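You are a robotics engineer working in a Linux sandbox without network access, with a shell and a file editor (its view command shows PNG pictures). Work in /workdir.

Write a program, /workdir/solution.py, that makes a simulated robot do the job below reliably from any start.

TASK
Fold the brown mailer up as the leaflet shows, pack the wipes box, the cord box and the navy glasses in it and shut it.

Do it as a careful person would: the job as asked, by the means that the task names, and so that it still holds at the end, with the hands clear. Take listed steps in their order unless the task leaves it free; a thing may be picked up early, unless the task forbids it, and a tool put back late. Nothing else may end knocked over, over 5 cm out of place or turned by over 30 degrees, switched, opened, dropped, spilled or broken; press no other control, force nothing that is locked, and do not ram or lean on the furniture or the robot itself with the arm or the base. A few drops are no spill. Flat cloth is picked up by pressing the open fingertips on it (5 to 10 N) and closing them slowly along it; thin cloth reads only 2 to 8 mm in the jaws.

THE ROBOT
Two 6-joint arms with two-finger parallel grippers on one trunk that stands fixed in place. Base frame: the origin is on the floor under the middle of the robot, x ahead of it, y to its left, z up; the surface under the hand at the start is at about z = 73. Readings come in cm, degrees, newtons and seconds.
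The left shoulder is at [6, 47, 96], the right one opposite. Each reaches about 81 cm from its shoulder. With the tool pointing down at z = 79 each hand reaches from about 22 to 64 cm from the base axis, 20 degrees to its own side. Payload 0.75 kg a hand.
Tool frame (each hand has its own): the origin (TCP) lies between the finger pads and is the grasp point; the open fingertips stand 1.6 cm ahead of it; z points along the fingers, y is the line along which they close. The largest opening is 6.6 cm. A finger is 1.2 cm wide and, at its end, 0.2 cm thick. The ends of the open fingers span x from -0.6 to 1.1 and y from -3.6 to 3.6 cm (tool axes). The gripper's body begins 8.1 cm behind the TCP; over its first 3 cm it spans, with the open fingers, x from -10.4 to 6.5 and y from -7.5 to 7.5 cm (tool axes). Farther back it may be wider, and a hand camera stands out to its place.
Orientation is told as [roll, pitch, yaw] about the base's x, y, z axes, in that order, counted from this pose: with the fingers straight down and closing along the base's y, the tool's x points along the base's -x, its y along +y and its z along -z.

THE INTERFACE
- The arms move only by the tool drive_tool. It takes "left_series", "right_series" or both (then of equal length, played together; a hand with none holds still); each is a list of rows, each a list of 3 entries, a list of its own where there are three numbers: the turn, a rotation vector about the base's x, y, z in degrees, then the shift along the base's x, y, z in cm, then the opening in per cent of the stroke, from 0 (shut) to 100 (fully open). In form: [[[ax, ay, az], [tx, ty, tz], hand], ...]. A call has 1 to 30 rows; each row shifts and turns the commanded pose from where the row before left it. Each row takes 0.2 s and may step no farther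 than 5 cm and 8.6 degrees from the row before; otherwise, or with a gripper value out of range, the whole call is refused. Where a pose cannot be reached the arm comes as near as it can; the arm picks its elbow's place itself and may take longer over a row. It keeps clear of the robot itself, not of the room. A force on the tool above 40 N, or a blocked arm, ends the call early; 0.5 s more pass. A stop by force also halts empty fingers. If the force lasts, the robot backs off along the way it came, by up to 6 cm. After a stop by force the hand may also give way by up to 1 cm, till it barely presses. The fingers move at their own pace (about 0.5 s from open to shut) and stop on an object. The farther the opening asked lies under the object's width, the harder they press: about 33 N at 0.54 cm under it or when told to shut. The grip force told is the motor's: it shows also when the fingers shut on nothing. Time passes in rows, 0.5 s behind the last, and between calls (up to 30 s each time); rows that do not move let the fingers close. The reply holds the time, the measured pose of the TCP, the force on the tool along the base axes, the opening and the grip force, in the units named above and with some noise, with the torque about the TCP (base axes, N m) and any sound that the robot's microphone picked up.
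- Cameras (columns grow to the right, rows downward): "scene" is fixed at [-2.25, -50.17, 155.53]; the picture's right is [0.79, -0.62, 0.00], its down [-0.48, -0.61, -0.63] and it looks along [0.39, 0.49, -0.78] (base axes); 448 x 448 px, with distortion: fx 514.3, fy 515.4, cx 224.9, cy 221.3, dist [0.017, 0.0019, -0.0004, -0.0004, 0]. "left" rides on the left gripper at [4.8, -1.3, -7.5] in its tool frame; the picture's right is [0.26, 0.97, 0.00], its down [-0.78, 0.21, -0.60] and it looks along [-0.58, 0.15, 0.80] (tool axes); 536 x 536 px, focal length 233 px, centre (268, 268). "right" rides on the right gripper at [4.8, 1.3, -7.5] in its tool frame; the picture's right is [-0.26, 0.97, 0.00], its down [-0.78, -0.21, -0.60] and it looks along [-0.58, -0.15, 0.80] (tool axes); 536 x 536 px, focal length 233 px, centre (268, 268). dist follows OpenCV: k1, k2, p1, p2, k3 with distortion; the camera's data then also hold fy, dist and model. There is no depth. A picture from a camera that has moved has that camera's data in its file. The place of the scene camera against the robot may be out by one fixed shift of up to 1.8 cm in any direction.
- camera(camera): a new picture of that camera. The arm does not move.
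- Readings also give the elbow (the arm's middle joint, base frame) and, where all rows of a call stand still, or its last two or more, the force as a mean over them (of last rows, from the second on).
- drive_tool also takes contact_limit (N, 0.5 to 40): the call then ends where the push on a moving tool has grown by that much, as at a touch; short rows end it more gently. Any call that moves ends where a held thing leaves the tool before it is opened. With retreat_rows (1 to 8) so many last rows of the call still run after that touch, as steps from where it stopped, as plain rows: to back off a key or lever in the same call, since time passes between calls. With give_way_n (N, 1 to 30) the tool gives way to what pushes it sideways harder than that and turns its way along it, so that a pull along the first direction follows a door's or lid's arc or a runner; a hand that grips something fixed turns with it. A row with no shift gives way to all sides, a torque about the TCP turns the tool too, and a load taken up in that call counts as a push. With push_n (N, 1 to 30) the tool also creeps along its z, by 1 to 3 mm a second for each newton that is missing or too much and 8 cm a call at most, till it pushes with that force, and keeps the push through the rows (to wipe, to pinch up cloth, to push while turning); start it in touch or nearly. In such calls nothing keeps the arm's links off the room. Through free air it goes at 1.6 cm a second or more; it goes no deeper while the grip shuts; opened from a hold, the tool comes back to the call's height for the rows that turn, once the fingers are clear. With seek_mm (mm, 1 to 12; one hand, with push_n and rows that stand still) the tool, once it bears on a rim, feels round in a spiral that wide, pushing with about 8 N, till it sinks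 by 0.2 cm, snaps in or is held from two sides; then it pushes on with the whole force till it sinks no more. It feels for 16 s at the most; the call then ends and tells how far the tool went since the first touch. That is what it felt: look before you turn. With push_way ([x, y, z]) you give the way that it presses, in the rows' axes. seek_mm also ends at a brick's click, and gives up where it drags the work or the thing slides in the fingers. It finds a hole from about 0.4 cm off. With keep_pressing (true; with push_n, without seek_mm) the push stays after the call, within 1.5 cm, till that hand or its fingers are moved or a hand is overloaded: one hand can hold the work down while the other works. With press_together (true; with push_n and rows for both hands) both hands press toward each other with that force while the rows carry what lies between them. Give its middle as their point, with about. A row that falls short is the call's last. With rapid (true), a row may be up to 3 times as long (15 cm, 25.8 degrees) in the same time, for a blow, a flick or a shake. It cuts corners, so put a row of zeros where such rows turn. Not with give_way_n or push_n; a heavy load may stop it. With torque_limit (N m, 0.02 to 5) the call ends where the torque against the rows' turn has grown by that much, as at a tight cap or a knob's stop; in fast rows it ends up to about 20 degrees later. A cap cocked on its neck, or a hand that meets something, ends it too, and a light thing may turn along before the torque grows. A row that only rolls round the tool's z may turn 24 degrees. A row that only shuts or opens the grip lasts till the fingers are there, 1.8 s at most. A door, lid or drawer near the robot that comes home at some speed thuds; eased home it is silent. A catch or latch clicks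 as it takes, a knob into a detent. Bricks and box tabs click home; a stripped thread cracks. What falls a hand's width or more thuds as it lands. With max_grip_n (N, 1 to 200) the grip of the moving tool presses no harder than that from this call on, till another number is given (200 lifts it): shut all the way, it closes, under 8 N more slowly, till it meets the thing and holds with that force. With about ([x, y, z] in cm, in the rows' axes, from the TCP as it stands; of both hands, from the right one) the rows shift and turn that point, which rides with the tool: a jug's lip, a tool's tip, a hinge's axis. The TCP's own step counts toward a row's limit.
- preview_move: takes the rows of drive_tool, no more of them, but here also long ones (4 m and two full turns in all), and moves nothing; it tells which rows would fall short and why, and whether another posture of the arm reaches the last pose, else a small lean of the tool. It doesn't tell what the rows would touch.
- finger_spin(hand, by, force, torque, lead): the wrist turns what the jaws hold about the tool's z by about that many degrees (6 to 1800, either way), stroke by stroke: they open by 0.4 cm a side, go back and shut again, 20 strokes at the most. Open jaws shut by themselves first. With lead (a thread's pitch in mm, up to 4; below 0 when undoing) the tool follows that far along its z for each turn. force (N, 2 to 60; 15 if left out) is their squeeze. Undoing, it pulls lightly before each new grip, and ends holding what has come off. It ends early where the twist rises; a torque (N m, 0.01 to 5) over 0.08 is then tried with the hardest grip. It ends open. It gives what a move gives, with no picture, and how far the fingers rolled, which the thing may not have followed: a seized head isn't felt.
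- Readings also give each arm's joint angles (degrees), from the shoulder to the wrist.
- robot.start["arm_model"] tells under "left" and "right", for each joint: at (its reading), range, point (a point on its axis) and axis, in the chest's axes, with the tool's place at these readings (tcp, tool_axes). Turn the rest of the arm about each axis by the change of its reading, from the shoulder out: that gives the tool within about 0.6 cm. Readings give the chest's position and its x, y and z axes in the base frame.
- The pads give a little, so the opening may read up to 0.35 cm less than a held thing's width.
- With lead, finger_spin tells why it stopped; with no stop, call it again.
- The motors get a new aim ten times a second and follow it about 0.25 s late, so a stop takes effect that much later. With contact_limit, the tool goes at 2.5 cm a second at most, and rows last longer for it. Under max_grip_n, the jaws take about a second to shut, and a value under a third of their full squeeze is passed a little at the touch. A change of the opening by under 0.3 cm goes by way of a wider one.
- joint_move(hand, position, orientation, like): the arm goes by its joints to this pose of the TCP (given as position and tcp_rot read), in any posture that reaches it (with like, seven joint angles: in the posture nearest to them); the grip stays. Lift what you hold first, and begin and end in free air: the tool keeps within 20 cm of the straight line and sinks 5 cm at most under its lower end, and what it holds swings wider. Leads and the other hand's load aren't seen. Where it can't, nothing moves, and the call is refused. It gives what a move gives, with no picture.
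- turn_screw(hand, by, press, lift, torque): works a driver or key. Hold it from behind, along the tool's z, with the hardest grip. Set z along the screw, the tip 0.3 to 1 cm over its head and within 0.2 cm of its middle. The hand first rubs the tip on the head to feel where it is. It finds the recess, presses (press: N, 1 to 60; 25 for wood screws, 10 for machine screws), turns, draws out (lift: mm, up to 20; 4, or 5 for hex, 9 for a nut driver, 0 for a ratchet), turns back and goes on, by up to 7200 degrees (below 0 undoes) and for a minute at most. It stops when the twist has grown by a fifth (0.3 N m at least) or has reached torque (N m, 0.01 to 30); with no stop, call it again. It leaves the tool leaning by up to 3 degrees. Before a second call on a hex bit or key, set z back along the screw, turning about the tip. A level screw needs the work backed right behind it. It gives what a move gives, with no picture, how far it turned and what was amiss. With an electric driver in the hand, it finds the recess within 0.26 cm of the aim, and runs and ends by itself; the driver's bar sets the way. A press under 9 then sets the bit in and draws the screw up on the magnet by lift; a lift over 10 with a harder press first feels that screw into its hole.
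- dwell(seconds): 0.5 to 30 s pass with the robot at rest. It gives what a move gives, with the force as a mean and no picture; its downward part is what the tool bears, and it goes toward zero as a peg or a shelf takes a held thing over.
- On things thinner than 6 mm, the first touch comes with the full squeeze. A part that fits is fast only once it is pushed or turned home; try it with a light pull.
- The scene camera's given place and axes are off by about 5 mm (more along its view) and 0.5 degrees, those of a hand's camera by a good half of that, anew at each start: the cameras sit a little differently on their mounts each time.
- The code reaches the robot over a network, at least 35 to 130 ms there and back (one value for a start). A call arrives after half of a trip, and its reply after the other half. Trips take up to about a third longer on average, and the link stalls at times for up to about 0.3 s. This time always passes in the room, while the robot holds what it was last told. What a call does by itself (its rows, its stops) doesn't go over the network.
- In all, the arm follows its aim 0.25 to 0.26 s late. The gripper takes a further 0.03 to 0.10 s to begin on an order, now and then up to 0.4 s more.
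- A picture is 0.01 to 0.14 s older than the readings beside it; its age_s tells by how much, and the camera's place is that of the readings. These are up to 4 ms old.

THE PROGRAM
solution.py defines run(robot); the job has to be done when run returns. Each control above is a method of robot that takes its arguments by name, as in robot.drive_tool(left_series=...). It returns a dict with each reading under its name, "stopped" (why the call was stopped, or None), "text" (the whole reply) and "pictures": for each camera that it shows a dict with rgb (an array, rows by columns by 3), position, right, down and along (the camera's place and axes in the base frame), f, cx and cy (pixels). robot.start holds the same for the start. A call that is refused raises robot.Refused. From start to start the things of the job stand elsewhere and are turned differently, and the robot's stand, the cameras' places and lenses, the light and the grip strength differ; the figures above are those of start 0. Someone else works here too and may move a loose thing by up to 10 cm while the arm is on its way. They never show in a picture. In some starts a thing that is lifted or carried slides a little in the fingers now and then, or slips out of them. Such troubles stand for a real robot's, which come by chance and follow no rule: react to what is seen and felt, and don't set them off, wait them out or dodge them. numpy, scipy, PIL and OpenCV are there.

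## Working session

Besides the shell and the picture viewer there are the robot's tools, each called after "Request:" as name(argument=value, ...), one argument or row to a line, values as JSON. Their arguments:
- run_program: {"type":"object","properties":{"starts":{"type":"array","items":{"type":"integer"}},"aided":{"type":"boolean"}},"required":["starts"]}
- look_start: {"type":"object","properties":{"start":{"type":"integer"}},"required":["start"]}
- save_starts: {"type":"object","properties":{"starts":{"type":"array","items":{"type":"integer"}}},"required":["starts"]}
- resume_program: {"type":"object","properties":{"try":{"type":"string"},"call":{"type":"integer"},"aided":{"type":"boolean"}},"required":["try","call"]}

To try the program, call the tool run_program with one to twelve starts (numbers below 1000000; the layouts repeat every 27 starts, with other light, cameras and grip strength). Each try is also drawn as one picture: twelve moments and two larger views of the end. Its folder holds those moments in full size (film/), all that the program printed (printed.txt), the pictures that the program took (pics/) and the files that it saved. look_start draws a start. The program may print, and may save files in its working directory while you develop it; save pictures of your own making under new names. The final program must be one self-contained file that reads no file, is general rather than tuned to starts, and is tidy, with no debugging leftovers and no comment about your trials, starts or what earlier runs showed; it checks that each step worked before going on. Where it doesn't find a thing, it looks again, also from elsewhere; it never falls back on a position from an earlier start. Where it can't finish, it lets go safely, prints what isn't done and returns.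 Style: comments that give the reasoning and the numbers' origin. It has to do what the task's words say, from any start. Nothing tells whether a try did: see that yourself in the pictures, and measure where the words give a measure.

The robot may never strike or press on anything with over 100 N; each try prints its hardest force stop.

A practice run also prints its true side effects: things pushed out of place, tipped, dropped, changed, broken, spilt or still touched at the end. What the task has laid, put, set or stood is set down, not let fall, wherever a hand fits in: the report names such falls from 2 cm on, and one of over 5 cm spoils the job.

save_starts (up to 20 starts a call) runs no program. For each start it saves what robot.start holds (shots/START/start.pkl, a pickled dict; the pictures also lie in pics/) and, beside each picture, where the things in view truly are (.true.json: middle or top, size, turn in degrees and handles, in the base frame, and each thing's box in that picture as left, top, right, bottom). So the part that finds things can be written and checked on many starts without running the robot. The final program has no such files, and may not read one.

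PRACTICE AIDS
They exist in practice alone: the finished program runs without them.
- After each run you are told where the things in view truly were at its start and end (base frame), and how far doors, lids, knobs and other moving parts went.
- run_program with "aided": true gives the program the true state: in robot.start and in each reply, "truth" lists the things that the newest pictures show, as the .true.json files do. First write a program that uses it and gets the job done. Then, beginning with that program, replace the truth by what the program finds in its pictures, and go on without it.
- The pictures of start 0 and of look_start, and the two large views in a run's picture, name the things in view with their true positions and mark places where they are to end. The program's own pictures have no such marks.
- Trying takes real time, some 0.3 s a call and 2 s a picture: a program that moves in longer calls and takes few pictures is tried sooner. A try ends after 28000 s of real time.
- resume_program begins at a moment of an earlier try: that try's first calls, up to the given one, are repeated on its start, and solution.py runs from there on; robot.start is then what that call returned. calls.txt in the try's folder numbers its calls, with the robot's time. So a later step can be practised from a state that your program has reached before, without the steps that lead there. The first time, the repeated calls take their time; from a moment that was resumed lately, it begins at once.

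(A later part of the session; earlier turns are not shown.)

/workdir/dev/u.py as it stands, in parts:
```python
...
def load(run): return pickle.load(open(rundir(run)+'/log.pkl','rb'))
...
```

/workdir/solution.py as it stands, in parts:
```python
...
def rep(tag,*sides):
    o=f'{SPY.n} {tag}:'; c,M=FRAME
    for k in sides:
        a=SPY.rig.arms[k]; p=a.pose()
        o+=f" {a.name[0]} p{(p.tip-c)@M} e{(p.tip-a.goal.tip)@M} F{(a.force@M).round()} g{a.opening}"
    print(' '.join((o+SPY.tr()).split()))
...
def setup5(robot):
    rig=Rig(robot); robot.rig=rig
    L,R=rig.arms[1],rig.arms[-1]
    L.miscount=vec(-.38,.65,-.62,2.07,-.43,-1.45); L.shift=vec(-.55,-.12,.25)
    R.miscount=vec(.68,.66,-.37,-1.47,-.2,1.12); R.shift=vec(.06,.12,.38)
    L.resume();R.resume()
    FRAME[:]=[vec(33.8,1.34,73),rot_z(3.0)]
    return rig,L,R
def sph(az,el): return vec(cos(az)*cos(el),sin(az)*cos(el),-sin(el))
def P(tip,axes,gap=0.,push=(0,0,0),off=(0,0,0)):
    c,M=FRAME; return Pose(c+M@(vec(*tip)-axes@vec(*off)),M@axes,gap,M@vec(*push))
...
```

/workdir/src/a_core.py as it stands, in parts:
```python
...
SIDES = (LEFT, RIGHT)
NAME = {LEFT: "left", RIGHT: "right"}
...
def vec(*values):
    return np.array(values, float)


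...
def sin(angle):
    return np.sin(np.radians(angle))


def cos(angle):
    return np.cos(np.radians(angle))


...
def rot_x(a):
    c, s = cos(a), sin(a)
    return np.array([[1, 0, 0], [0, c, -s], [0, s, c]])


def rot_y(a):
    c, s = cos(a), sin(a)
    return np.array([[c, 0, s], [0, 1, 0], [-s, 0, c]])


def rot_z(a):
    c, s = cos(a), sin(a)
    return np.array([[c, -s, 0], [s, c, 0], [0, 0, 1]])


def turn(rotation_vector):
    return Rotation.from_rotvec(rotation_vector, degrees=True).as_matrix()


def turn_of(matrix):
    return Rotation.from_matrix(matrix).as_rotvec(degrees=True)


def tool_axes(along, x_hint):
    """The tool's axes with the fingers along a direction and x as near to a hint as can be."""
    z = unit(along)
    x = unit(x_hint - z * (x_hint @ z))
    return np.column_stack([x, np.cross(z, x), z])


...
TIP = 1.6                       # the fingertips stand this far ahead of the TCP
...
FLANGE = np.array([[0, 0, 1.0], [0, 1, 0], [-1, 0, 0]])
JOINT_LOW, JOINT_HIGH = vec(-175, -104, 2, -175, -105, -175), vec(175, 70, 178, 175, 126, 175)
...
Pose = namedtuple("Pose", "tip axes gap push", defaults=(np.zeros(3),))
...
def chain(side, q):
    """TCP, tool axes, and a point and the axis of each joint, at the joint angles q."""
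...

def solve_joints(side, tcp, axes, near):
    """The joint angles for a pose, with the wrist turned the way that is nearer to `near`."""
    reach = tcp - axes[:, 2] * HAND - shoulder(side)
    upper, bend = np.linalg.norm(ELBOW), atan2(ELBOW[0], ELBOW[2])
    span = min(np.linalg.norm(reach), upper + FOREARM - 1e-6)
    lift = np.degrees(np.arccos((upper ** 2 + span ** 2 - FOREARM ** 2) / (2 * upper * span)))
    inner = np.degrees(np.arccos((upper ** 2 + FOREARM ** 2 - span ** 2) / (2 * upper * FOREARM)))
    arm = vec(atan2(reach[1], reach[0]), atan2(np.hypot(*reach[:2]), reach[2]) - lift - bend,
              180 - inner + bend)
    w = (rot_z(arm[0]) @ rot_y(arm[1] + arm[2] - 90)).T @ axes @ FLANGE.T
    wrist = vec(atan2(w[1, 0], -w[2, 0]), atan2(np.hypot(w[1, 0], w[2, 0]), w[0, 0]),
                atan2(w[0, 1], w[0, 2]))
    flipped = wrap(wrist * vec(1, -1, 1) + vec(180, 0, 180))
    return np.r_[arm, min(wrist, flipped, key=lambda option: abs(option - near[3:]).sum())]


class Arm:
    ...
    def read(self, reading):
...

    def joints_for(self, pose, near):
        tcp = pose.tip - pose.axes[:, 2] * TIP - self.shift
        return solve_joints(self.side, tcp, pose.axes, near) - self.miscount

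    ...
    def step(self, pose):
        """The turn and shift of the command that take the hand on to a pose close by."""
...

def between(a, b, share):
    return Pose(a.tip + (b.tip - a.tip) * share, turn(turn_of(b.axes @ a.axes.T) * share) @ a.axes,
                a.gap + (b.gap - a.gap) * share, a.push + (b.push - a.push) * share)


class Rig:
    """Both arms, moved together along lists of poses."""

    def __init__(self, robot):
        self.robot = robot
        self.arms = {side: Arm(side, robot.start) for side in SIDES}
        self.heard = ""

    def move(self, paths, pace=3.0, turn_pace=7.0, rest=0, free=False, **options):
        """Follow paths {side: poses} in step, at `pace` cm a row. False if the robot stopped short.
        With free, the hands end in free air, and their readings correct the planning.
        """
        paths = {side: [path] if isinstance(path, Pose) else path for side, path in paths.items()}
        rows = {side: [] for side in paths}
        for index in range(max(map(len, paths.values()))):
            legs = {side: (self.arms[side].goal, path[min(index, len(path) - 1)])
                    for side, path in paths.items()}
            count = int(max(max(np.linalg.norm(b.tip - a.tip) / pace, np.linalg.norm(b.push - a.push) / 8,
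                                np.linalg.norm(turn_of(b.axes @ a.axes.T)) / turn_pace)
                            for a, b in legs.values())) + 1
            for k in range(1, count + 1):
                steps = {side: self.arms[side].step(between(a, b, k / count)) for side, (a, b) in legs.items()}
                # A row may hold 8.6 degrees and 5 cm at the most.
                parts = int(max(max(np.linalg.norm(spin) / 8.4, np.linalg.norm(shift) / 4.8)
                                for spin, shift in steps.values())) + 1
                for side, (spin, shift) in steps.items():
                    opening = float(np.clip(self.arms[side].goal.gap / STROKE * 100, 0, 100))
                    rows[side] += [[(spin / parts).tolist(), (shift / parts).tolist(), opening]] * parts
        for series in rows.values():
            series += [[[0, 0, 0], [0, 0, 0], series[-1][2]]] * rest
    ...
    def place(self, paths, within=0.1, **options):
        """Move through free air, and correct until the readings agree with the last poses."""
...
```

```bash
cd /workdir
cat > dev/e10.py <<'EOF'
N0=43
def main(robot):
    rig,L,R=setup5(robot)
    FRAME[:]=[vec(34,1.2,73),rot_z(3.8)]
    AR=tool_axes(sph(90,45),-X); gap=3; off=(0,-1.5,0)
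    T=lambda v,z,f=(0,0,0):P((7.6,-v,z),AR,gap,f,off=off)
    rig.place({-1:[T(16,3),T(15,1)]},within=.2)
    rig.move({-1:[T(14.7,0.25),T(13.6,.25),T(13.2,1.2,(0,1,2)),T(12.4,2.7,(0,2,2))]},pace=.5)
    rig.move({-1:[T(14,1.5),T(16,1.5)]},pace=1,free=True); rep('rel')
    gap=0; off=(0,0,0)
    arc=lambda a,r=3,f=3:T(9.48+r*cos(a)+.3*sin(a),.15+r*sin(a)-.3*cos(a),(0,f*sin(a),f*cos(a)))
    rig.move({-1:[T(15,.6)]},free=True)
    for a in(150,165,180,195):
        rig.move({-1:[arc(b) for b in range(15 if a==150 else 60,a+1,15)]},pace=1,rest=2); rep(a,-1)
        rig.move({-1:[arc(b,f=0) for b in range(a,50,-15)]},pace=1.5); rep('  rel')
    AR=tool_axes(sph(90,90),-X)
    rig.move({-1:[T(13,7),T(7,7),T(7,3.5)]})
    for v,z in((10.5,3.3),(11.5,2.5),(12.3,1.3)):
        rig.move({-1:[T(9.5,3.5),T(v,z)]},pace=1,rest=2); rep('back',-1)
        rig.move({-1:[T(9.5,3.5),T(7,3.5)]},pace=1); rep('rel')
EOF
./mk e10; cat dev/summ.py | head -30; python3 - <<'EOF'
import json,glob,numpy as np
for s in range(27):
    D={}
    for f in glob.glob(f'/workdir/shots/{s}/pics/*.true.json'):
        d=json.load(open(f))
        for q in (d if isinstance(d,list) else d['things']): D[q['name']]=q
    m=D.get('brown mailer')
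    if not m: print(s,'none'); continue
    c=np.array(m['centre'][:2]); y=(m['yaw']+90+180)%360-180; a=np.radians(y); M=np.array([[np.cos(a),-np.sin(a)],[np.sin(a),np.cos(a)]])
    o=f'{s:2d} {c} {y:.0f} |'
    for n,q in sorted(D.items()):
        if 'mailer' in n or 'temple' in n or 'centre' not in q: continue
        p=(np.array(q['centre'][:2])-c)@M
        if p[1]>-46: o+=f" {n[:5]} {p[0]:.0f},{p[1]:.0f},{(q.get('yaw',0)-y+90)%180-90:.0f}"
    print(o)
EOF
```

```text
import json,glob,pickle,sys
import numpy as np
from PIL import Image
def things(s):
    T={}
    for f in glob.glob(f'shots/{s}/pics/*.true.json'):
        for t in json.load(open(f))['things']:
            T.setdefault(t['name'],t)
    return T
if __name__=='__main__':
    for s in range(27):
        T=things(s)
        d=pickle.load(open(f'shots/{s}/start.pkl','rb'))
        print(s,d['left_position'],d['right_position'],d['chest position'],d['pictures']['scene']['position'], d['arm_model']['left']['point'][1])
        for n,t in T.items():
            if 'moves' not in t: print('   ',n,t.get('centre',t.get('top')),t.get('size'),t.get('yaw'),t.get('tilt'),t.get('foot_top_z'))
    for n,t in things(0).items(): print(t)
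    ims=[pickle.load(open(f'shots/{s}/start.pkl','rb'))['pictures']['scene']['rgb'] for s in range(27)]
    for k in range(3):
        Image.fromarray(np.vstack([np.hstack(ims[k*9+i*3:k*9+i*3+3]) for i in range(3)])).save(f'out/sc{k}.png')
 0 [28.3 -6.7] 11 | cord  23,22,17 navy  1,-28,24 wipes 29,-16,-81
 1 [31.5  7.3] -27 | cord  10,30,35 navy  16,-24,9 wipes 35,-13,49
 2 [30.1  3.9] 9 | cord  25,23,-58 navy  -3,-32,19 wipes 14,-25,69
 3 [ 27.5 -12.6] 33 | navy  -9,-28,-58 wipes 5,-36,-19
 4 [ 37.3 -12.8] 39 | cord  41,14,-28 navy  -15,-18,-34 wipes 10,-25,57
 5 [33.8  1.3] 3 | cord  25,19,-3 navy  -1,-28,-14 wipes 22,-22,-47
 6 [33.1  7.9] -21 | cord  15,22,-52 navy  6,-28,36 wipes 28,-18,45
 7 [36.9  0.6] 4 | cord  13,24,51 navy  -10,-31,2 wipes 18,-20,-27
 8 [30.4 -3.4] 17 | cord  25,25,-32 navy  1,-28,2 wipes 19,-23,23
 9 [33.6 11.9] 3 | cord  14,23,-59 navy  12,-28,16 wipes 27,-36,87
10 [36.7  7.7] 13 | cord  24,12,33 navy  -8,-32,-14 wipes 9,-24,-35
11 [33.2 -4.8] -6 | cord  30,19,-85 navy  4,-30,37 wipes 20,-24,32
12 [35.4  0.9] 24 | cord  27,15,75 navy  -17,-29,-20 wipes 3,-34,-54
13 [30.9 -3.3] -27 | cord  10,32,-3 navy  26,-21,10 wipes 42,-6,-54
14 [31.8  2.4] 2 | cord  15,21,-31 navy  9,-31,-5 wipes 22,-22,63
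15 [30.5 -0.8] 19 | cord  36,17,74 navy  -9,-24,-45 wipes 7,-29,8
16 [31.2  5.3] -8 | cord  15,28,58 navy  4,-32,-14 wipes 25,-23,-67
17 [23.3  1.8] 8 | cord  27,13,8 navy  0,-31,16 wipes 16,-31,-39
18 [30.8 -4.6] 25 | cord  36,12,3 navy  -5,-34,-40 wipes 11,-39,-67
19 [36.2  0.2] 31 | cord  32,18,-6 navy  -12,-27,-4 wipes 11,-31,51
20 [32.7  4.1] 31 | cord  26,15,5 navy  -15,-23,1 wipes 7,-33,-29
21 [27.1 -0.9] -17 | cord  18,35,-41 navy  13,-30,47 wipes 33,-16,-38
22 [32.2  3. ] 2 | cord  23,24,-38 navy  4,-32,-10 wipes 12,-22,69
23 [35.5  4.5] 26 | cord  31,12,66 navy  -17,-22,-52 wipes 5,-37,65
24 [24.7  6.8] 0 | cord  18,21,-29 navy  13,-25,19 wipes 27,-23,-34
25 [26.   4.2] -24 | cord  18,27,-7 navy  19,-29,25 wipes 33,-21,15
26 [33.1 -8.8] -5 | blue  20,-45,-85 cord  17,24,46 navy  11,-25,31 orang 6,-46,-82 wipes 27,-16,85
```

Request:
resume_program(
  try="011_start5",
  call=43,
  aided=true,
)

```text
start 5: the program ran to its end; ended at 105 s after 20 calls; force stops 0; side effects: order box is still touched; order box back is still touched; order box lid is still touched; picture: runs/013_start5/film.png
truly, at the start (base frame, cm): brown mailer middle [33.8, 1.3, 73.1], turned -87.0 degrees; wipes box middle [56.7, -19.9, 73.8], turned 136.0 degrees; brown mailer inside top [34.2, 1.4, 73.3], turned -87.0 degrees; cord box middle [57.9, 21.3, 73.8], turned 0.0 degrees; navy glasses middle [33.9, -26.8, 74.3], turned -11.0 degrees; brown mailer left outer wall middle [33.1, 14.3, 73.1], turned to -0.0 degrees (shut 90.0, open 0.0); brown mailer left back ear middle [41.3, 13.5, 73.1], turned to 0.0 degrees (shut 90.0, open 0.0); brown mailer left wall top middle [32.9, 17.8, 73.1], turned to -0.0 degrees (shut 90.0, open 0.0); brown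 mailer back wall middle [42.1, 1.8, 73.1], turned to -0.0 degrees (shut 90.0, open 0.0); brown mailer left front ear middle [25.0, 12.6, 73.1], turned to -0.0 degrees (shut 90.0, open 0.0); brown mailer front wall middle [25.5, 0.9, 73.1], turned to -0.0 degrees (shut 90.0, open 0.0); navy glasses right temple middle [33.5, -25.9, 73.8], turned to 87.6 degrees (shut 88.0, open 0.0); brown mailer left inner wall middle [32.7, 21.2, 73.1], turned to -0.0 degrees (shut 90.0, open 0.0); navy glasses left temple middle [34.5, -26.0, 73.2], turned to 85.0 degrees (shut 85.0, open 0.0); brown mailer left lid wing middle [49.6, 13.2, 73.1], turned to 0.0 degrees (shut 90.0, open 0.0); orange sunglasses middle [39.6, -44.9, 73.9], turned -87.0 degrees
truly, at the end (base frame, cm): brown mailer middle [34.3, 1.0, 73.2], turned -85.0 degrees; wipes box middle [56.7, -19.9, 73.8], turned 136.0 degrees; cord box middle [57.9, 21.3, 73.8], turned 0.0 degrees; navy glasses middle [33.9, -26.8, 74.3], turned -11.0 degrees; brown mailer left back ear middle [41.3, 13.5, 73.2], turned to 0.4 degrees (shut 90.0, open 0.0); brown mailer right back ear middle [43.5, -9.3, 74.7], turned to 44.9 degrees (shut 90.0, open 0.0); brown mailer back wall middle [42.6, 1.8, 73.1], turned to 0.0 degrees (shut 90.0, open 0.0); brown mailer left lid wing middle [49.6, 13.5, 73.2], turned to 0.2 degrees (shut 90.0, open 0.0); brown mailer left outer wall middle [33.1, 14.0, 73.2], turned to 0.2 degrees (shut 90.0, open 0.0); brown mailer right outer wall middle [35.6, -11.9, 73.2], turned to 0.0 degrees (shut 90.0, open 0.0); brown mailer left wall top middle [32.8, 17.4, 73.2], turned to -0.0 degrees (shut 90.0, open 0.0); brown mailer right lid wing middle [51.7, -8.4, 73.2], turned to 0.0 degrees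 (shut 90.0, open 0.0); brown mailer lid middle [50.7, 2.6, 73.1], turned to 0.0 degrees (shut 90.0, open 0.0); brown mailer right wall top middle [35.9, -15.4, 73.2], turned to -0.0 degrees (shut 90.0, open 0.0); brown mailer left inner wall middle [32.4, 20.8, 73.2], turned to -0.0 degrees (shut 90.0, open 0.0); brown mailer right inner wall middle [36.2, -18.8, 73.2], turned to -0.0 degrees (shut 90.0, open 0.0)
truly, parts that move: brown mailer left outer wall turns from 90 (shut) to 0 (open) degrees: -0 at the start, -0 to 0.3 on the way, 0.2 at the end; brown mailer left back ear turns from 90 (shut) to 0 (open) degrees: 0 at the start, 0 to 0.4 on the way, 0.4 at the end; brown mailer left wall top turns from 90 (shut) to 0 (open) degrees: -0 at the start, -0 to -0 on the way, -0 at the end; brown mailer back wall turns from 90 (shut) to 0 (open) degrees: -0 at the start, -0 to -0 on the way, 0 at the end; brown mailer left front ear turns from 90 (shut) to 0 (open) degrees: -0 at the start, -0 to -0 on the way, -0 at the end; brown mailer front wall turns from 90 (shut) to 0 (open) degrees: -0 at the start, -0 to -0 on the way, -0 at the end; navy glasses right temple turns from 88 (shut) to 0 (open) degrees: 87.6 at the start, 87.6 to 87.6 on the way, 87.6 at the end; brown mailer left inner wall turns from 90 (shut) to 0 (open) degrees: -0 at the start, -0 to -0 on the way, -0 at the end
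47 rel: | M[34.0, 1.1, 73.2] 4 t0 rbe=19
49 150: r p[ 7.38 -6.84 1.87] e[-0.22 0.19 -0.04] F[-2. -1. 2.] g0.0 | M[34.3, 1.0, 73.2] 5 t0 rbe=150
50 rel: | M[34.3, 1.0, 73.2] 5 t0 rbe=78
51 165: r p[ 7.2 -6.48 0.97] e[-0.4 0.18 -0.25] F[-2. -1. 2.] g0.0 | M[34.3, 1.0, 73.2] 5 t0 rbe=169
52 rel: | M[34.3, 1.0, 73.2] 5 t0 rbe=88
53 180: r p[ 7.46 -6.21 0.83] e[-0.14 0.27 0.38] F[-5. -6. 10.] g0.0 | M[34.3, 1.0, 73.1] 5 t0 rbe=172
54 rel: | M[34.3, 1.0, 73.2] 5 t0 rbe=95
55 195: r p[ 7.66 -6.16 0.8 ] e[0.06 0.35 1.14] F[ -9. -10. 19.] g0.0 | M[34.3, 1.0, 73.1] 5 t0 rbe=172
56 rel: | M[34.3, 1.0, 73.2] 5 t0 rbe=99
58 back: r p[ 7.47 -10.58 3.05] e[-0.13 -0.08 -0.25] F[ 3. 3. -1.] g0.0 | M[34.3, 1.0, 73.2] 5 t0 rbe=63
59 rel: | M[34.3, 1.0, 73.2] 5 t0 rbe=79
60 back: r p[ 7.55 -11.53 2.29] e[-0.05 -0.03 -0.21] F[ 3. 3. -1.] g0.0 | M[34.3, 1.0, 73.2] 5 t0 rbe=40
61 rel: | M[34.3, 1.0, 73.2] 5 t0 rbe=72
62 back: r p[ 7.54 -12.37 1.11] e[-0.06 -0.07 -0.19] F[ 2. 3. -1.] g0.0 | M[34.3, 1.0, 73.2] 5 t0 rbe=14
63 rel: | M[34.3, 1.0, 73.2] 5 t0 rbe=45
```

```bash
cd /workdir
cat > src/b_model.py <<'EOF'


# ---------------------------------------------------------------- the mailer
# Its own axes: u toward the lid, v to the left, z up, from the middle of the base on the table.
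# The outlines were measured on pictures of the flat blank.

TABLE = 73.0
CARD = 0.3
HALF_DEPTH, HALF_WIDTH = 5.15, 9.83     # the base's creases
WALL = 6.3                              # from a wall's foot crease to its top
EAR_CREASE, WING_CREASE, TUCK_CREASE = 9.48, 8.7, 21.41
SIDE_END = 22.95                        # the free edge of an inner wall

# A panel hangs on its parent by a crease that lies `at` from the middle in the direction `out`.
Panel = namedtuple("Panel", "parent out at outline")


def cut_blank():
    def box(u0, u1, v):
        return np.array([(u0, -v), (u1, -v), (u1, v), (u0, v)], float)

    panels = {
        "base": Panel(None, X, 0, box(-HALF_DEPTH, HALF_DEPTH, HALF_WIDTH)),
        "front": Panel("base", -X, HALF_DEPTH, box(-11.43, -HALF_DEPTH, EAR_CREASE)),
        "back": Panel("base", X, HALF_DEPTH, box(HALF_DEPTH, 11.45, EAR_CREASE)),
        "lid": Panel("back", X, 11.45, box(11.45, TUCK_CREASE, WING_CREASE)),
        "tuck": Panel("lid", X, TUCK_CREASE, np.array([
            (TUCK_CREASE, -8.1), (25.2, -8.1), (26.5, -7.55), (27.05, -6.2),
            (27.05, 6.2), (26.5, 7.55), (25.2, 8.1), (TUCK_CREASE, 8.1)])),
    }
    ear = np.array([(5.4, EAR_CREASE), (11.35, EAR_CREASE), (11.35, 11.3), (9.7, 14.1), (5.4, 14.1)])
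    for side in SIDES:
        for name, parent, at, outline in (
                ("back ear", "back", EAR_CREASE, ear),
                ("front ear", "front", EAR_CREASE, ear[::-1] * (-1, 1)),
                ("outer", "base", HALF_WIDTH, [(-5.28, HALF_WIDTH), (5.28, HALF_WIDTH), (5.28, 16.12), (-5.28, 16.12)]),
                ("top", ("outer", side), 16.12, [(-4.85, 16.12), (4.85, 16.12), (4.85, 16.82), (-4.85, 16.82)]),
                ("inner", ("top", side), 16.82, [(-4.85, 16.82), (4.85, 16.82), (4.7, SIDE_END), (-4.7, SIDE_END)]),
                ("wing", "lid", WING_CREASE, [(11.7, WING_CREASE), (20.95, WING_CREASE), (18.8, 13.95),
                                              (15.9, 13.95), (13.9, 12.7), (12.35, 10.9)])):
            panels[name, side] = Panel(parent, Y * side, at, (np.array(outline) * (1, side))[::side])
    return panels


PANELS = cut_blank()
CREASES = [name for name in PANELS if name != "base"]


class Mailer:
    """Where the mailer lies, and how far each crease is folded."""

    def __init__(self, x, y, yaw, angles=None):
        self.centre, self.yaw, self.axes = vec(x, y, TABLE), yaw, rot_z(yaw)
        self.angles = {**dict.fromkeys(CREASES, 0.0), **(angles or {})}

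    def folded(self, angles):
        return Mailer(*self.centre[:2], self.yaw, {**self.angles, **angles})

    def frames(self):
        """For each panel, the turn and shift that take it from the flat blank to its place."""
        frames = {"base": (self.axes, self.centre)}
        for name in CREASES:
            panel = PANELS[name]
            angle = self.angles[name]
            fold = rot_y(-angle * panel.out[0]) if panel.out[0] else rot_x(angle * panel.out[1])
            pivot = panel.out * panel.at + Z * CARD / 2
            axes, origin = frames[panel.parent]
            frames[name] = axes @ fold, origin + axes @ (pivot - fold @ pivot)
        return frames

    def point(self, panel, u, v, z=CARD / 2):
        """Where a point of the flat blank now is, in the mailer's own axes."""
        axes, origin = self.frames()[panel]
        return (axes @ vec(u, v, z) + origin - self.centre) @ self.axes

    def pose(self, side, point, axes, gap=0.0, push=(0, 0, 0), spot=(0, 0, 0)):
        """A hand's pose from the mailer's axes, given for the left hand and mirrored for the right.

        `spot` is the part of the hand that is to be at the point, from between the fingertips.
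        """
        mirror = np.diag([1.0, side, 1.0])
        frame = self.axes @ mirror
        return Pose(self.centre + frame @ (vec(*point) - axes @ vec(*spot)), frame @ axes @ mirror,
                    gap, frame @ vec(*push))


def aim(heading, dip, roll=0.0):
    """Tool axes with the fingers toward a heading, dipped below the level, closing on the level.

    The camera is then under the hand and its motor block on top; `roll` turns about the fingers.
    """
    return rot_z(heading) @ rot_y(dip) @ FLANGE @ rot_z(roll)
EOF
cat > dev/chk.py <<'EOF'
import sys,glob,itertools
exec(''.join(open(f).read() for f in sorted(glob.glob('/workdir/src/[ab]_*.py'))))
from scipy.spatial import ConvexHull, cKDTree
np.set_printoptions(precision=1,suppress=True,linewidth=200)
def bx(x,y,z): return np.array(list(itertools.product(x,y,z)),float)
def parts(side,gap):
    o=gap/2; P={}
    for s in(1,-1):
        P['fin%+d'%s]=np.vstack([bx((-.55,.55),(s*o,s*(o+.2)),(1.6,)),bx((-1.7,1.6),(s*(o+.3),s*(o+2.1)),(-2.4,)),bx((-2.6,2.7),(s*(o+.6),s*(o+2.85)),(-5,)),bx((-2.8,2.7),(s*(o+.7),s*(o+2.85)),(-7.7,))])
    P['rail']=bx((-3,3),(-7.5,7.5),(-7.9,-12))
    P['block']=bx((-10.8,-5.5),(-2.1,2.1),(-9,-14.5)); P['stalk']=bx((-6,-3),(-1.5,1.5),(-11,-14))
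    y=-1.3*side; P['cam']=bx((3,6.6),(y-.9,y+.9),(-7.1,-9.5)); P['wrist']=bx((-3.2,3),(-3,3),(-12,-22))
    return P
_c={}
def hull(V):
    Hh=ConvexHull(V); pts=[]
    for s in Hh.simplices:
        a,b,c=V[s]; n=int(max(np.linalg.norm(a-b),np.linalg.norm(a-c),np.linalg.norm(b-c))/.5)+1
        pts+=[a+(b-a)*i/n+(c-a)*j/n for i in range(n+1) for j in range(n+1-i)]
    pts=np.array(pts); _,i=np.unique(np.round(pts/.3),axis=0,return_index=True)
    return np.vstack([V,pts[i]])
def cloud(side,pose):
    k=(side,round(pose.gap*2)/2)
    if k not in _c:
        P=parts(*k); c=[hull(v) for v in P.values()]
        _c[k]=np.vstack(c)-Z*TIP,np.concatenate([[n]*len(x) for n,x in zip(P,c)])
    pts,lab=_c[k]; lab=np.where(pts[:,2]>-1.5,'tip',lab); pts=pts@pose.axes.T+pose.tip
    q=solve_joints(side,pose.tip-pose.axes[:,2]*TIP,pose.axes,vec(0,0,0,0,50,0))
    t,_,o,a=chain(side,q); e,w=o[2],o[3]; n1=a[1]; n2=np.cross(a[3],n1)
    fa=np.array([e+(w-e)*t+3.2*(n1*np.cos(k)+n2*np.sin(k)) for t in np.linspace(0,1.05,22) for k in np.arange(0,6.28,.52)])
    return np.vstack([pts,fa]),np.r_[lab,['fore']*len(fa)],q
def pdist(pts,m):
    out={}
    for n,(A_,o) in m.frames().items():
        l=(pts-o)@A_; O=PANELS[n].outline; E=np.roll(O,-1,0)-O; N=np.c_[E[:,1],-E[:,0]]/np.linalg.norm(E,axis=1)[:,None]
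        d=((l[:,None,:2]-O)*N).sum(2).max(1); z=abs(l[:,2]-.15)-.15
        out[n]=np.where(z<.2,np.where(d<0,np.where(z<0,d,z),np.hypot(d,np.maximum(z,0))),np.hypot(np.maximum(d,0),z))
    return out
def chk(tag,m,poses,lim=1.2):
    C={s:cloud(s,p) for s,p in poses.items()}; o=f'{tag}:'
    for s,(pts,lab,q) in C.items():
        o+=f' [{NAME[s][0]} q{q.round().astype(int)}'+('!!' if ((q<JOINT_LOW+2)|(q>JOINT_HIGH-2)).any() else '')
        D=pdist(pts,m); D['table']=pts[:,2]-73
        d=np.c_[pts[:,0]-17.6,np.maximum(pts[:,2]-83.3,77.3-pts[:,2])]; D['slab']=np.linalg.norm(np.maximum(d,0),axis=1)+np.minimum(d.max(1),0)
        for n,d in D.items():
            for l in set(lab[d<lim])-{'tip'}: o+=f" {l}/{n if isinstance(n,str) else n[0]}={d[lab==l].min():.1f}" if not(l.startswith('fin') and d[lab==l].min()>.1) else ''
        o+=']'
    if len(C)==2:
        d,i=cKDTree(C[1][0]).query(C[-1][0]); j=d.argmin(); o+=f' hands {d[j]:.1f} {C[1][1][i[j]]}/{C[-1][1][j]}'
    print(' '.join(o.split()))
EOF
cat > dev/c1.py <<'EOF'
from chk import *
m=Mailer(34,1,3)
def edge_axes(inward,lean,tilt=10):
    # closing line along `inward` (a heading); lean>0 leans the hand to the left of it
    return rot_z(inward)@rot_y(-tilt)@aim(-90,90-lean)
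A=rot_z(22)@rot_y(10)@aim(-90,55); print(A)
H=m.pose(-1,(-2,3,.7),aim(-70,50),2)
chk('lift',m,{1:m.pose(1,(20.3,10.4,0),A,3,spot=(.55,1.5,0)),-1:H})
for th in(10,30,60,90,105):
    k=m.folded({'back':th}); chk(f'peg{th}',k,{1:k.pose(1,k.point('lid',22.8,8.1,0),aim(-80,42),spot=(0,0,-2.2)),-1:H})
m=Mailer(37,0,0); H=m.pose(-1,(0,17,.7),aim(-90,45),6.6)
for th,u in((110,22),(125,18),(135,14),(150,12),(170,11)):
    k=m.folded({'back':th}); chk(f'flat{th}',k,{1:k.pose(1,k.point('lid',u,5,-.4),aim(-90,50)),-1:H})
m=m.folded({'back':88}); H=m.pose(-1,(-1,4,.7),aim(-70,50),0)
chk('flift',m,{1:m.pose(1,(-11.45,3,0),rot_y(-10)@aim(-90,60),2.5,spot=(.55,-1.25,0)),-1:H})
for th,t in((45,10),(90,25),(120,35),(150,35),(170,35)):
    k=m.folded({'front':th}); chk(f'front{th}',k,{1:k.pose(1,k.point('front',-10.3,3,0),rot_y(-t)@aim(-90,60),2.5,spot=(.55,-1.25,0)),-1:H if th<125 else m.pose(-1,(0,17,.7),aim(-90,45),6.6)})
m=m.folded({'front':88}); H=m.pose(-1,(-.5,4,.7),aim(-80,45),0)
for th,az,el in((0,-80,45),(45,-75,45),(90,-60,45),(130,-50,48),(165,-50,48)):
    k=m.folded({('back ear',1):th}); chk(f'bear{th}',k,{1:k.pose(1,k.point(('back ear',1),6.6,13,-.4),aim(az,el)),-1:H})
for th,az,el in((0,-90,45),(45,-90,45),(90,-95,45),(130,-105,45),(165,-115,45)):
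    k=m.folded({('front ear',1):th}); chk(f'fear{th}',k,{1:k.pose(1,k.point(('front ear',1),-6.6,13,-.4),aim(az,el)),-1:H})
EOF
cd dev; python3 c1.py
```

```text
[[-0.4  0.9  0.1]
 [ 0.7  0.4 -0.6]
 [-0.6 -0.2 -0.8]]
lift: [l q[-28 51 80 -51 37 73]] [r q[ 55 38 111 -57 -14 42]] hands 18.0 rail/block
peg10: [l q[-26 57 71 -67 39 101] fin-1/lid=-0.0 fin-1/tuck=-0.6 fin+1/tuck=-1.0 fin-1/wing=0.0] [r q[ 55 38 111 -57 -14 42]] hands 19.7 rail/block
peg30: [l q[-27 47 79 -65 39 98] fin-1/lid=-0.1 fin-1/tuck=-0.6 fin+1/tuck=-1.0] [r q[ 55 38 111 -57 -14 42]] hands 17.4 rail/block
peg60: [l q[-31 31 95 -65 36 95] fin-1/lid=-0.1 fin-1/tuck=-1.1 fin+1/tuck=-0.9] [r q[ 55 38 111 -57 -14 42]] hands 15.3 rail/block
peg90: [l q[-39 18 112 -72 29 98] fin-1/tuck=-0.8] [r q[ 55 38 111 -57 -14 42]] hands 9.8 tip/block
peg105: [l q[-44 13 120 -82 24 105] fin-1/tuck=-1.2 fin+1/tuck=-0.2] [r q[ 55 38 111 -57 -14 42] block/lid=0.3 rail/lid=-0.0 block/tuck=0.3 rail/wing=-1.7] hands 8.1 tip/block
flat110: [l q[-42 21 101 -49 39 82] fin-1/tuck=-2.3] [r q[ 25 36 121 -90 -40 33]] hands 21.4 tip/block
flat125: [l q[-44 25 107 -60 33 94] fin-1/lid=-1.9 fin-1/wing=-0.1] [r q[ 25 36 121 -90 -40 33]] hands 21.9 tip/block
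flat135: [l q[-43 32 105 -67 31 103]] [r q[ 25 36 121 -90 -40 33]] hands 21.3 block/block
flat150: [l q[-43 36 105 -72 30 110]] [r q[ 25 36 121 -90 -40 33]] hands 20.7 block/block
flat170: [l q[-43 39 104 -78 29 116]] [r q[ 25 36 121 -90 -40 33]] hands 20.4 block/block
flift: [l q[-63 35 113 -78 6 107] rail/slab=-0.2] [r q[ 50 39 110 -64 -14 47] rail/wing=0.6] hands 6.1 block/rail
front45: [l q[-59 30 111 -41 11 72]] [r q[ 50 39 110 -64 -14 47] cam/front ear=0.8 rail/wing=0.6] hands 5.5 block/block
front90: [l q[-61 29 112 79 4 -42]] [r q[ 50 39 110 -64 -14 47] fin+1/front=-1.9 rail/front=0.7 cam/front ear=-1.3 fin+1/front ear=-0.9 rail/front ear=-0.1 rail/wing=0.6] hands 5.8 fin+1/block
front120: [l q[-61 32 112 -55 -14 97]] [r q[ 50 39 110 -64 -14 47] fin-1/front=-0.5 fin+1/front=-3.0 fin-1/front ear=-1.1 rail/front ear=0.9 rail/wing=0.6] hands 5.8 block/block
front150: [l q[-59 36 110 -46 -13 89]] [r q[ 25 36 121 -90 -40 33]] hands 16.0 block/block
front170: [l q[-58 39 108 -39 -14 84]] [r q[ 25 36 121 -90 -40 33]] hands 15.8 block/block
bear0: [l q[-29 39 110 88 -33 -47] fin-1/back ear=-0.3 block/wing=1.1] [r q[ 45 41 108 -71 -25 43] rail/front=0.8 rail/lid=1.0 rail/back ear=0.5 cam/front ear=0.6 rail/front ear=-0.5 rail/wing=-2.4] hands 16.9 block/block
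bear45: [l q[-33 36 117 72 -30 -38] fin-1/back ear=-0.3] [r q[ 45 41 108 -71 -25 43] rail/front=0.8 rail/lid=1.0 rail/back ear=0.5 cam/front ear=0.6 rail/front ear=-0.5 rail/wing=-2.4] hands 15.6 block/block
bear90: [l q[-43 35 121 32 -22 -18]] [r q[ 45 41 108 -71 -25 43] rail/front=0.8 rail/lid=1.0 rail/back ear=0.5 cam/front ear=0.6 rail/front ear=-0.5 rail/wing=-2.4] hands 12.6 block/block
bear130: [l q[-50 36 115 0 -13 0] cam/front ear=-0.0 rail/front ear=0.9] [r q[ 45 41 108 -71 -25 43] rail/front=0.8 rail/lid=1.0 rail/back ear=0.5 cam/front ear=0.6 rail/front ear=-0.5 rail/wing=-2.4] hands 9.6 block/block
bear165: [l q[-49 38 110 2 -10 -2] rail/front=0.3 block/lid=-0.2 block/tuck=-0.9 cam/front ear=-0.7 rail/front ear=0.4 block/wing=0.8 rail/wing=-0.7] [r q[ 45 41 108 -71 -25 43] rail/front=0.8 rail/lid=1.0 rail/back ear=0.5 cam/front ear=0.6 rail/front ear=-0.5 rail/wing=-2.4] hands 8.5 block/block
fear0: [l q[-37 33 127 75 -36 -28] fin+1/front ear=-0.6] [r q[ 45 41 108 -71 -25 43] rail/front=0.8 rail/lid=1.0 rail/back ear=0.5 cam/front ear=0.6 rail/front ear=-0.5 rail/wing=-2.4] hands 16.4 block/block
fear45: [l q[-35 34 122 82 -36 -34] fin+1/front ear=0.0] [r q[ 45 41 108 -71 -25 43] rail/front=0.8 rail/lid=1.0 rail/back ear=0.5 cam/front ear=0.6 rail/front ear=-0.5 rail/wing=-2.4] hands 15.7 block/block
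fear90: [l q[-35 37 113 93 -38 -43] rail/wing=0.2] [r q[ 45 41 108 -71 -25 43] rail/front=0.8 rail/lid=1.0 rail/back ear=0.5 cam/front ear=0.6 rail/front ear=-0.5 rail/wing=-2.4] hands 13.3 tip/tip
fear130: [l q[-37 41 105 -75 43 130] rail/wing=-2.5] [r q[ 45 41 108 -71 -25 43] rail/front=0.8 rail/lid=1.0 rail/back ear=0.5 cam/front ear=0.6 rail/front ear=-0.5 rail/wing=-2.4] hands 10.8 block/block
fear165: [l q[-39 43 99 -67 48 128] rail/back=0.9 rail/lid=-0.7 rail/back ear=0.1 fin-1/front ear=-1.4 rail/wing=-2.4] [r q[ 45 41 108 -71 -25 43] rail/front=0.8 rail/lid=1.0 rail/back ear=0.5 cam/front ear=0.6 rail/front ear=-0.5 rail/wing=-2.4] hands 8.8 block/block
```

```bash
cd /workdir && python3 - <<'EOF'
import re
s=open('src/a_core.py').read()
s=s.replace('''def solve_joints(side, tcp, axes, near):
    """The joint angles for a pose, with the wrist turned the way that is nearer to `near`."""''','''def solve_joints(side, tcp, axes, near=None):
    """The joint angles for a pose: with the wrist bent down, or the way that is nearer to `near`."""''')
s=s.replace('''    return np.r_[arm, min(wrist, flipped, key=lambda option: abs(option - near[3:]).sum())]''','''    if near is not None and abs(flipped - near[3:]).sum() < abs(wrist - near[3:]).sum():
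        wrist = flipped
    return np.r_[arm, wrist]''')
s=s.replace("def joints_for(self, pose, near):","def joints_for(self, pose, near=None):")
a=s.index('def between('); b=s.index('class Rig')
s=s[:a].rstrip()+'''

    def between(self, a, b, share):
        """A pose on the straight way from a to b.

        Wide turns follow the joints, which keeps the wrist clear of its dead point.
        """
        spin = turn_of(b.axes @ a.axes.T)
        axes = turn(spin * share) @ a.axes
        if self.swing(a, b) > 30:
            first, last = self.joints_for(a), self.joints_for(b)
            axes = chain(self.side, first + (last - first) * share + self.miscount)[1]
        return Pose(a.tip + (b.tip - a.tip) * share, axes, a.gap + (b.gap - a.gap) * share,
                    a.push + (b.push - a.push) * share)

    def swing(self, a, b):
        """How far the joint that turns most has to turn from a to b."""
        return abs(self.joints_for(b) - self.joints_for(a)).max()


'''+s[b:]
s=s.replace('''                                np.linalg.norm(turn_of(b.axes @ a.axes.T)) / turn_pace)
                            for a, b in legs.values())) + 1''','''                                self.arms[side].swing(a, b) / turn_pace)
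                            for side, (a, b) in legs.items())) + 1''')
s=s.replace('''steps = {side: self.arms[side].step(between(a, b, k / count)) for side, (a, b) in legs.items()}''','''steps = {side: self.arms[side].step(self.arms[side].between(a, b, k / count))
                         for side, (a, b) in legs.items()}''')
open('src/a_core.py','w').write(s)
s=open('dev/chk.py').read()
s=s.replace(",vec(0,0,0,0,50,0))",")").replace("JOINT_HIGH-2)).any() else","JOINT_HIGH-2)).any() or q[4]<14 else")
open('dev/chk.py','w').write(s)
EOF
cat > dev/c1.py <<'EOF'
from chk import *
m=Mailer(37,0,0)
UP=aim(0,80,180)
H=m.pose(-1,(-.8,6,.4),UP,6.6)
for th in(0,90,100):
    k=m.folded({'back':th}); chk(f'peg{th}',k,{1:k.pose(1,k.point('lid',22.8,8.1,-1),aim(-80,42),spot=(0,0,-2.2)),-1:m.pose(-1,(-4,6,.4),aim(0,70,180),6.6)})
    chk(f'peg{th}',k,{1:k.pose(1,k.point('lid',22.8,8.1,-1),aim(-80,42),spot=(0,0,-2.2)),-1:m.pose(-1,(-2.5,8.5,.6),aim(-85,40),4)})
m=m.folded({'back':88})
chk('flift',m,{1:m.pose(1,(-11.45,7,0),rot_y(-10)@aim(-90,85),4,spot=(.55,-2,0)),-1:H})
chk('flift',m,{1:m.pose(1,(-11.45,7,0),rot_z(-15)@rot_y(-8)@aim(-90,45),4,spot=(.55,-2,0)),-1:H})
for th,t in((45,10),(90,15),(120,20),(150,20),(170,20)):
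    k=m.folded({'front':th}); chk(f'front{th}',k,{1:k.pose(1,k.point('front',-10.3,7,0),rot_y(-t)@aim(-90,40),2.5,spot=(.55,-1.25,0)),-1:H if th<100 else m.pose(-1,(0,15,.7),aim(-90,45),6.6)})
for th in(45,90,120,170):
    k=m.folded({'front':th}); chk(f'frontR{th}',k,{1:k.pose(1,k.point('front',-10,0,-.5),aim(-80,45,90)),-1:m.pose(-1,(0,15,.7),aim(-90,45),6.6)})
    k=m.folded({'front':th}); chk(f'frontU{th}',k,{1:k.pose(1,k.point('front',-10,0,-.5),aim(0,65,180),5),-1:m.pose(-1,(0,15,.7),aim(-90,45),6.6)})
m=m.folded({'front':88})
for e,n in((1,'back ear'),(-1,'front ear')):
  for th,r in((0,3.5),(45,3.5),(90,3),(130,2.5),(170,1.9)):
    k=m.folded({(n,1):th}); I=k.point((n,1),e*7,9.48+r,-.1); gap=max(.6,6.3-e*I[0])
    chk(f'{n}{th}',k,{1:k.pose(1,I,aim(-90,33),gap,spot=(0,-e*gap/2,0)),-1:H})
EOF
cd dev; python3 c1.py
```

```text
peg0: [l q[-26 73 45 -57 46 90]!! fin-1/lid=-0.4 fin+1/tuck=-0.5 fin-1/tuck=-0.6 fin-1/wing=-0.3 cam/wing=1.1 fin+1/table=-2.2 fin-1/table=-2.2 cam/table=-1.6] [r q[ 64 41 94 -29 40 -94] block/slab=0.3] hands 21.1 rail/fin-1
peg0: [l q[-26 73 45 -57 46 90]!! fin-1/lid=-0.4 fin+1/tuck=-0.5 fin-1/tuck=-0.6 fin-1/wing=-0.3 cam/wing=1.1 fin+1/table=-2.2 fin-1/table=-2.2 cam/table=-1.6] [r q[ 39 40 118 115 37 -154] cam/inner=0.8 cam/table=1.1] hands 24.4 rail/tip
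peg90: [l q[-35 25 100 -64 35 93] fin-1/tuck=-0.9] [r q[ 64 41 94 -29 40 -94] block/slab=0.3] hands 13.1 tip/rail
peg90: [l q[-35 25 100 -64 35 93] fin-1/tuck=-0.9] [r q[ 39 40 118 115 37 -154] cam/inner=0.8 cam/table=1.1] hands 17.4 tip/block
peg100: [l q[-38 21 106 -68 32 96] fin-1/tuck=-0.8] [r q[ 64 41 94 -29 40 -94] block/slab=0.3] hands 10.5 tip/rail
peg100: [l q[-38 21 106 -68 32 96] fin-1/tuck=-0.8] [r q[ 39 40 118 115 37 -154] cam/inner=0.8 cam/table=1.1] hands 16.4 tip/block
flift: [l q[-65 36 102 12 34 15] rail/slab=0.5] [r q[ 57 44 84 -12 47 -115] cam/lid=1.2] hands 0.5 block/block
flift: [l q[ -48 37 120 -106 34 159]] [r q[ 57 44 84 -12 47 -115] cam/lid=1.2] hands 6.4 block/rail
front45: [l q[ -49 31 127 -131 34 171] fin-1/front=-0.5 fin-1/front ear=0.1] [r q[ 57 44 84 -12 47 -115] cam/lid=1.2] hands 6.3 tip/rail
front90: [l q[ -46 29 124 -127 32 172]] [r q[ 57 44 84 -12 47 -115] cam/lid=1.2] hands 5.6 tip/rail
front120: [l q[ -44 32 122 -131 32 -179]!!] [r q[ 28 37 118 91 38 -144]] hands 21.3 tip/tip
front150: [l q[ -42 36 118 -129 33 -180]!! rail/wing=0.2] [r q[ 28 37 118 91 38 -144]] hands 21.1 tip/tip
front170: [l q[ -41 40 116 -130 34 -178]!! rail/wing=-1.1] [r q[ 28 37 118 91 38 -144]] hands 21.0 tip/tip
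frontR45: [l q[ -59 35 114 -129 19 -124] fin+1/front=-0.4 fin-1/front=-1.6 rail/front ear=0.2 block/slab=-1.2] [r q[ 28 37 118 91 38 -144]] hands 15.6 tip/tip
frontU45: [l q[-75 43 84 32 50 85] fin+1/front=0.0 fin-1/front=0.0 block/slab=-2.1] [r q[ 28 37 118 91 38 -144]] hands 11.4 rail/block
frontR90: [l q[ -55 34 111 -110 19 -141] fin+1/front=0.0 fin-1/front=-1.0 rail/front ear=0.6] [r q[ 28 37 118 91 38 -144]] hands 15.2 tip/tip
frontU90: [l q[-71 42 81 30 52 91] block/slab=-0.3] [r q[ 28 37 118 91 38 -144]] hands 8.9 rail/block
frontR120: [l q[ -52 36 107 -101 20 -147] rail/front ear=0.9] [r q[ 28 37 118 91 38 -144]] hands 14.9 tip/tip
frontU120: [l q[-68 44 78 30 52 94]] [r q[ 28 37 118 91 38 -144]] hands 7.9 rail/block
frontR170: [l q[ -49 43 101 -101 22 -145] cam/back=0.5 cam/lid=0.4 cam/back ear=0.7 cam/wing=0.6] [r q[ 28 37 118 91 38 -144]] hands 14.6 tip/tip
frontU170: [l q[-66 50 74 30 49 96]] [r q[ 28 37 118 91 38 -144]] hands 7.5 rail/block
back ear0: [l q[-23 45 105 -92 50 144] fin-1/back ear=-0.3 cam/table=1.2] [r q[ 57 44 84 -12 47 -115] cam/lid=1.2] hands 14.2 tip/fin-1
back ear45: [l q[-25 44 108 -94 50 146] cam/inner=1.0] [r q[ 57 44 84 -12 47 -115] cam/lid=1.2] hands 12.8 tip/fin-1
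back ear90: [l q[-29 45 106 -96 48 144] cam/inner=1.0 block/wing=0.6] [r q[ 57 44 84 -12 47 -115] cam/lid=1.2] hands 10.4 tip/fin-1
back ear130: [l q[-30 46 102 -96 47 142] cam/inner=1.0 block/wing=-0.6 rail/wing=1.0] [r q[ 57 44 84 -12 47 -115] cam/lid=1.2] hands 9.1 tip/fin-1
back ear170: [l q[-30 47 100 -95 47 140] cam/inner=0.9 block/wing=-0.8 stalk/wing=1.0 rail/wing=0.7] [r q[ 57 44 84 -12 47 -115] cam/lid=1.2] hands 9.3 tip/fin-1
front ear0: [l q[ -32 38 129 -114 51 166] fin+1/front ear=-0.3 cam/table=1.2] [r q[ 57 44 84 -12 47 -115] cam/lid=1.2] hands 13.1 tip/rail
front ear45: [l q[ -32 39 126 -112 50 163] cam/inner=1.0] [r q[ 57 44 84 -12 47 -115] cam/lid=1.2] hands 12.3 tip/rail
front ear90: [l q[ -36 39 123 -114 48 160] cam/inner=1.0] [r q[ 57 44 84 -12 47 -115] cam/lid=1.2] hands 10.1 tip/fin-1
front ear130: [l q[ -38 40 121 -116 47 160] cam/inner=1.0] [r q[ 57 44 84 -12 47 -115] cam/lid=1.2] hands 8.5 tip/fin-1
front ear170: [l q[ -40 40 122 -118 47 161]] [r q[ 57 44 84 -12 47 -115] cam/lid=1.2] hands 8.2 tip/fin-1
```

```bash
cd /workdir/dev && cat >> chk.py <<'EOF'
def clear(m,s,pose,skip=()):
    pts,lab,q=cloud(s,pose); k=~np.isin(lab,['tip','fin+1','fin-1']); pts=pts[k][::3]
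    D=pdist(pts,m); d=np.c_[pts[:,0]-17.6,np.maximum(pts[:,2]-83.3,77.3-pts[:,2])]
    return min(min(v.min() for n,v in D.items() if n not in skip),(pts[:,2]-73).min(),(np.linalg.norm(np.maximum(d,0),axis=1)+np.minimum(d.max(1),0)).min()),q
EOF
cat > c1.py <<'EOF'
from chk import *
for fe in(0,95):
  m=Mailer(37,0,0,{'back':88,'front':88,('front ear',1):fe}); n='back ear'; res=[]
  for hd,dip,roll,h in itertools.product((-95,-85,-75,-65),(20,26,32,38),(-30,-15,0,15,30),(7.5,8.7,10)):
    k=m.folded({(n,1):170}); I=k.point((n,1),h,9.48+2.0,-.1); gap=1.5
    c,q=clear(k,1,k.pose(1,I,aim(hd,dip,roll),gap,spot=(0,-gap/2,0))); res.append((round(c,1),hd,dip,roll,h,q.round()))
  res.sort(key=lambda r:-r[0])
  for r in res[:7]: print(fe,*r)
EOF
python3 c1.py
```

```text
0 1.8 -75 20 -30 10 [ -32.   45.  113. -129.   55.  132.]
0 1.7 -85 20 -30 10 [ -29.   47.  106. -112.   57.  124.]
0 1.7 -75 20 -15 10 [ -32.   45.  113. -129.   55.  147.]
0 1.6 -65 20 -30 10 [ -37.   44.  118. -147.   54.  139.]
0 1.6 -65 20 -15 10 [ -37.   44.  118. -147.   54.  154.]
0 1.6 -65 26 -30 10 [ -37.   41.  117. -144.   45.  136.]
0 1.6 -65 26 -15 10 [ -37.   40.  117. -144.   45.  150.]
95 1.8 -75 20 -30 10 [ -32.   45.  113. -129.   55.  132.]
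95 1.7 -85 20 -30 10 [ -29.   47.  106. -112.   57.  124.]
95 1.7 -75 20 -15 10 [ -32.   45.  113. -129.   55.  147.]
95 1.7 -65 20 -30 10 [ -37.   44.  118. -147.   54.  139.]
95 1.7 -65 20 -15 10 [ -37.   44.  118. -147.   54.  154.]
95 1.7 -65 26 0 10 [ -37.   40.  117. -144.   45.  165.]
95 1.6 -65 20 30 10 [ -37.   43.  118. -146.   53. -161.]
```

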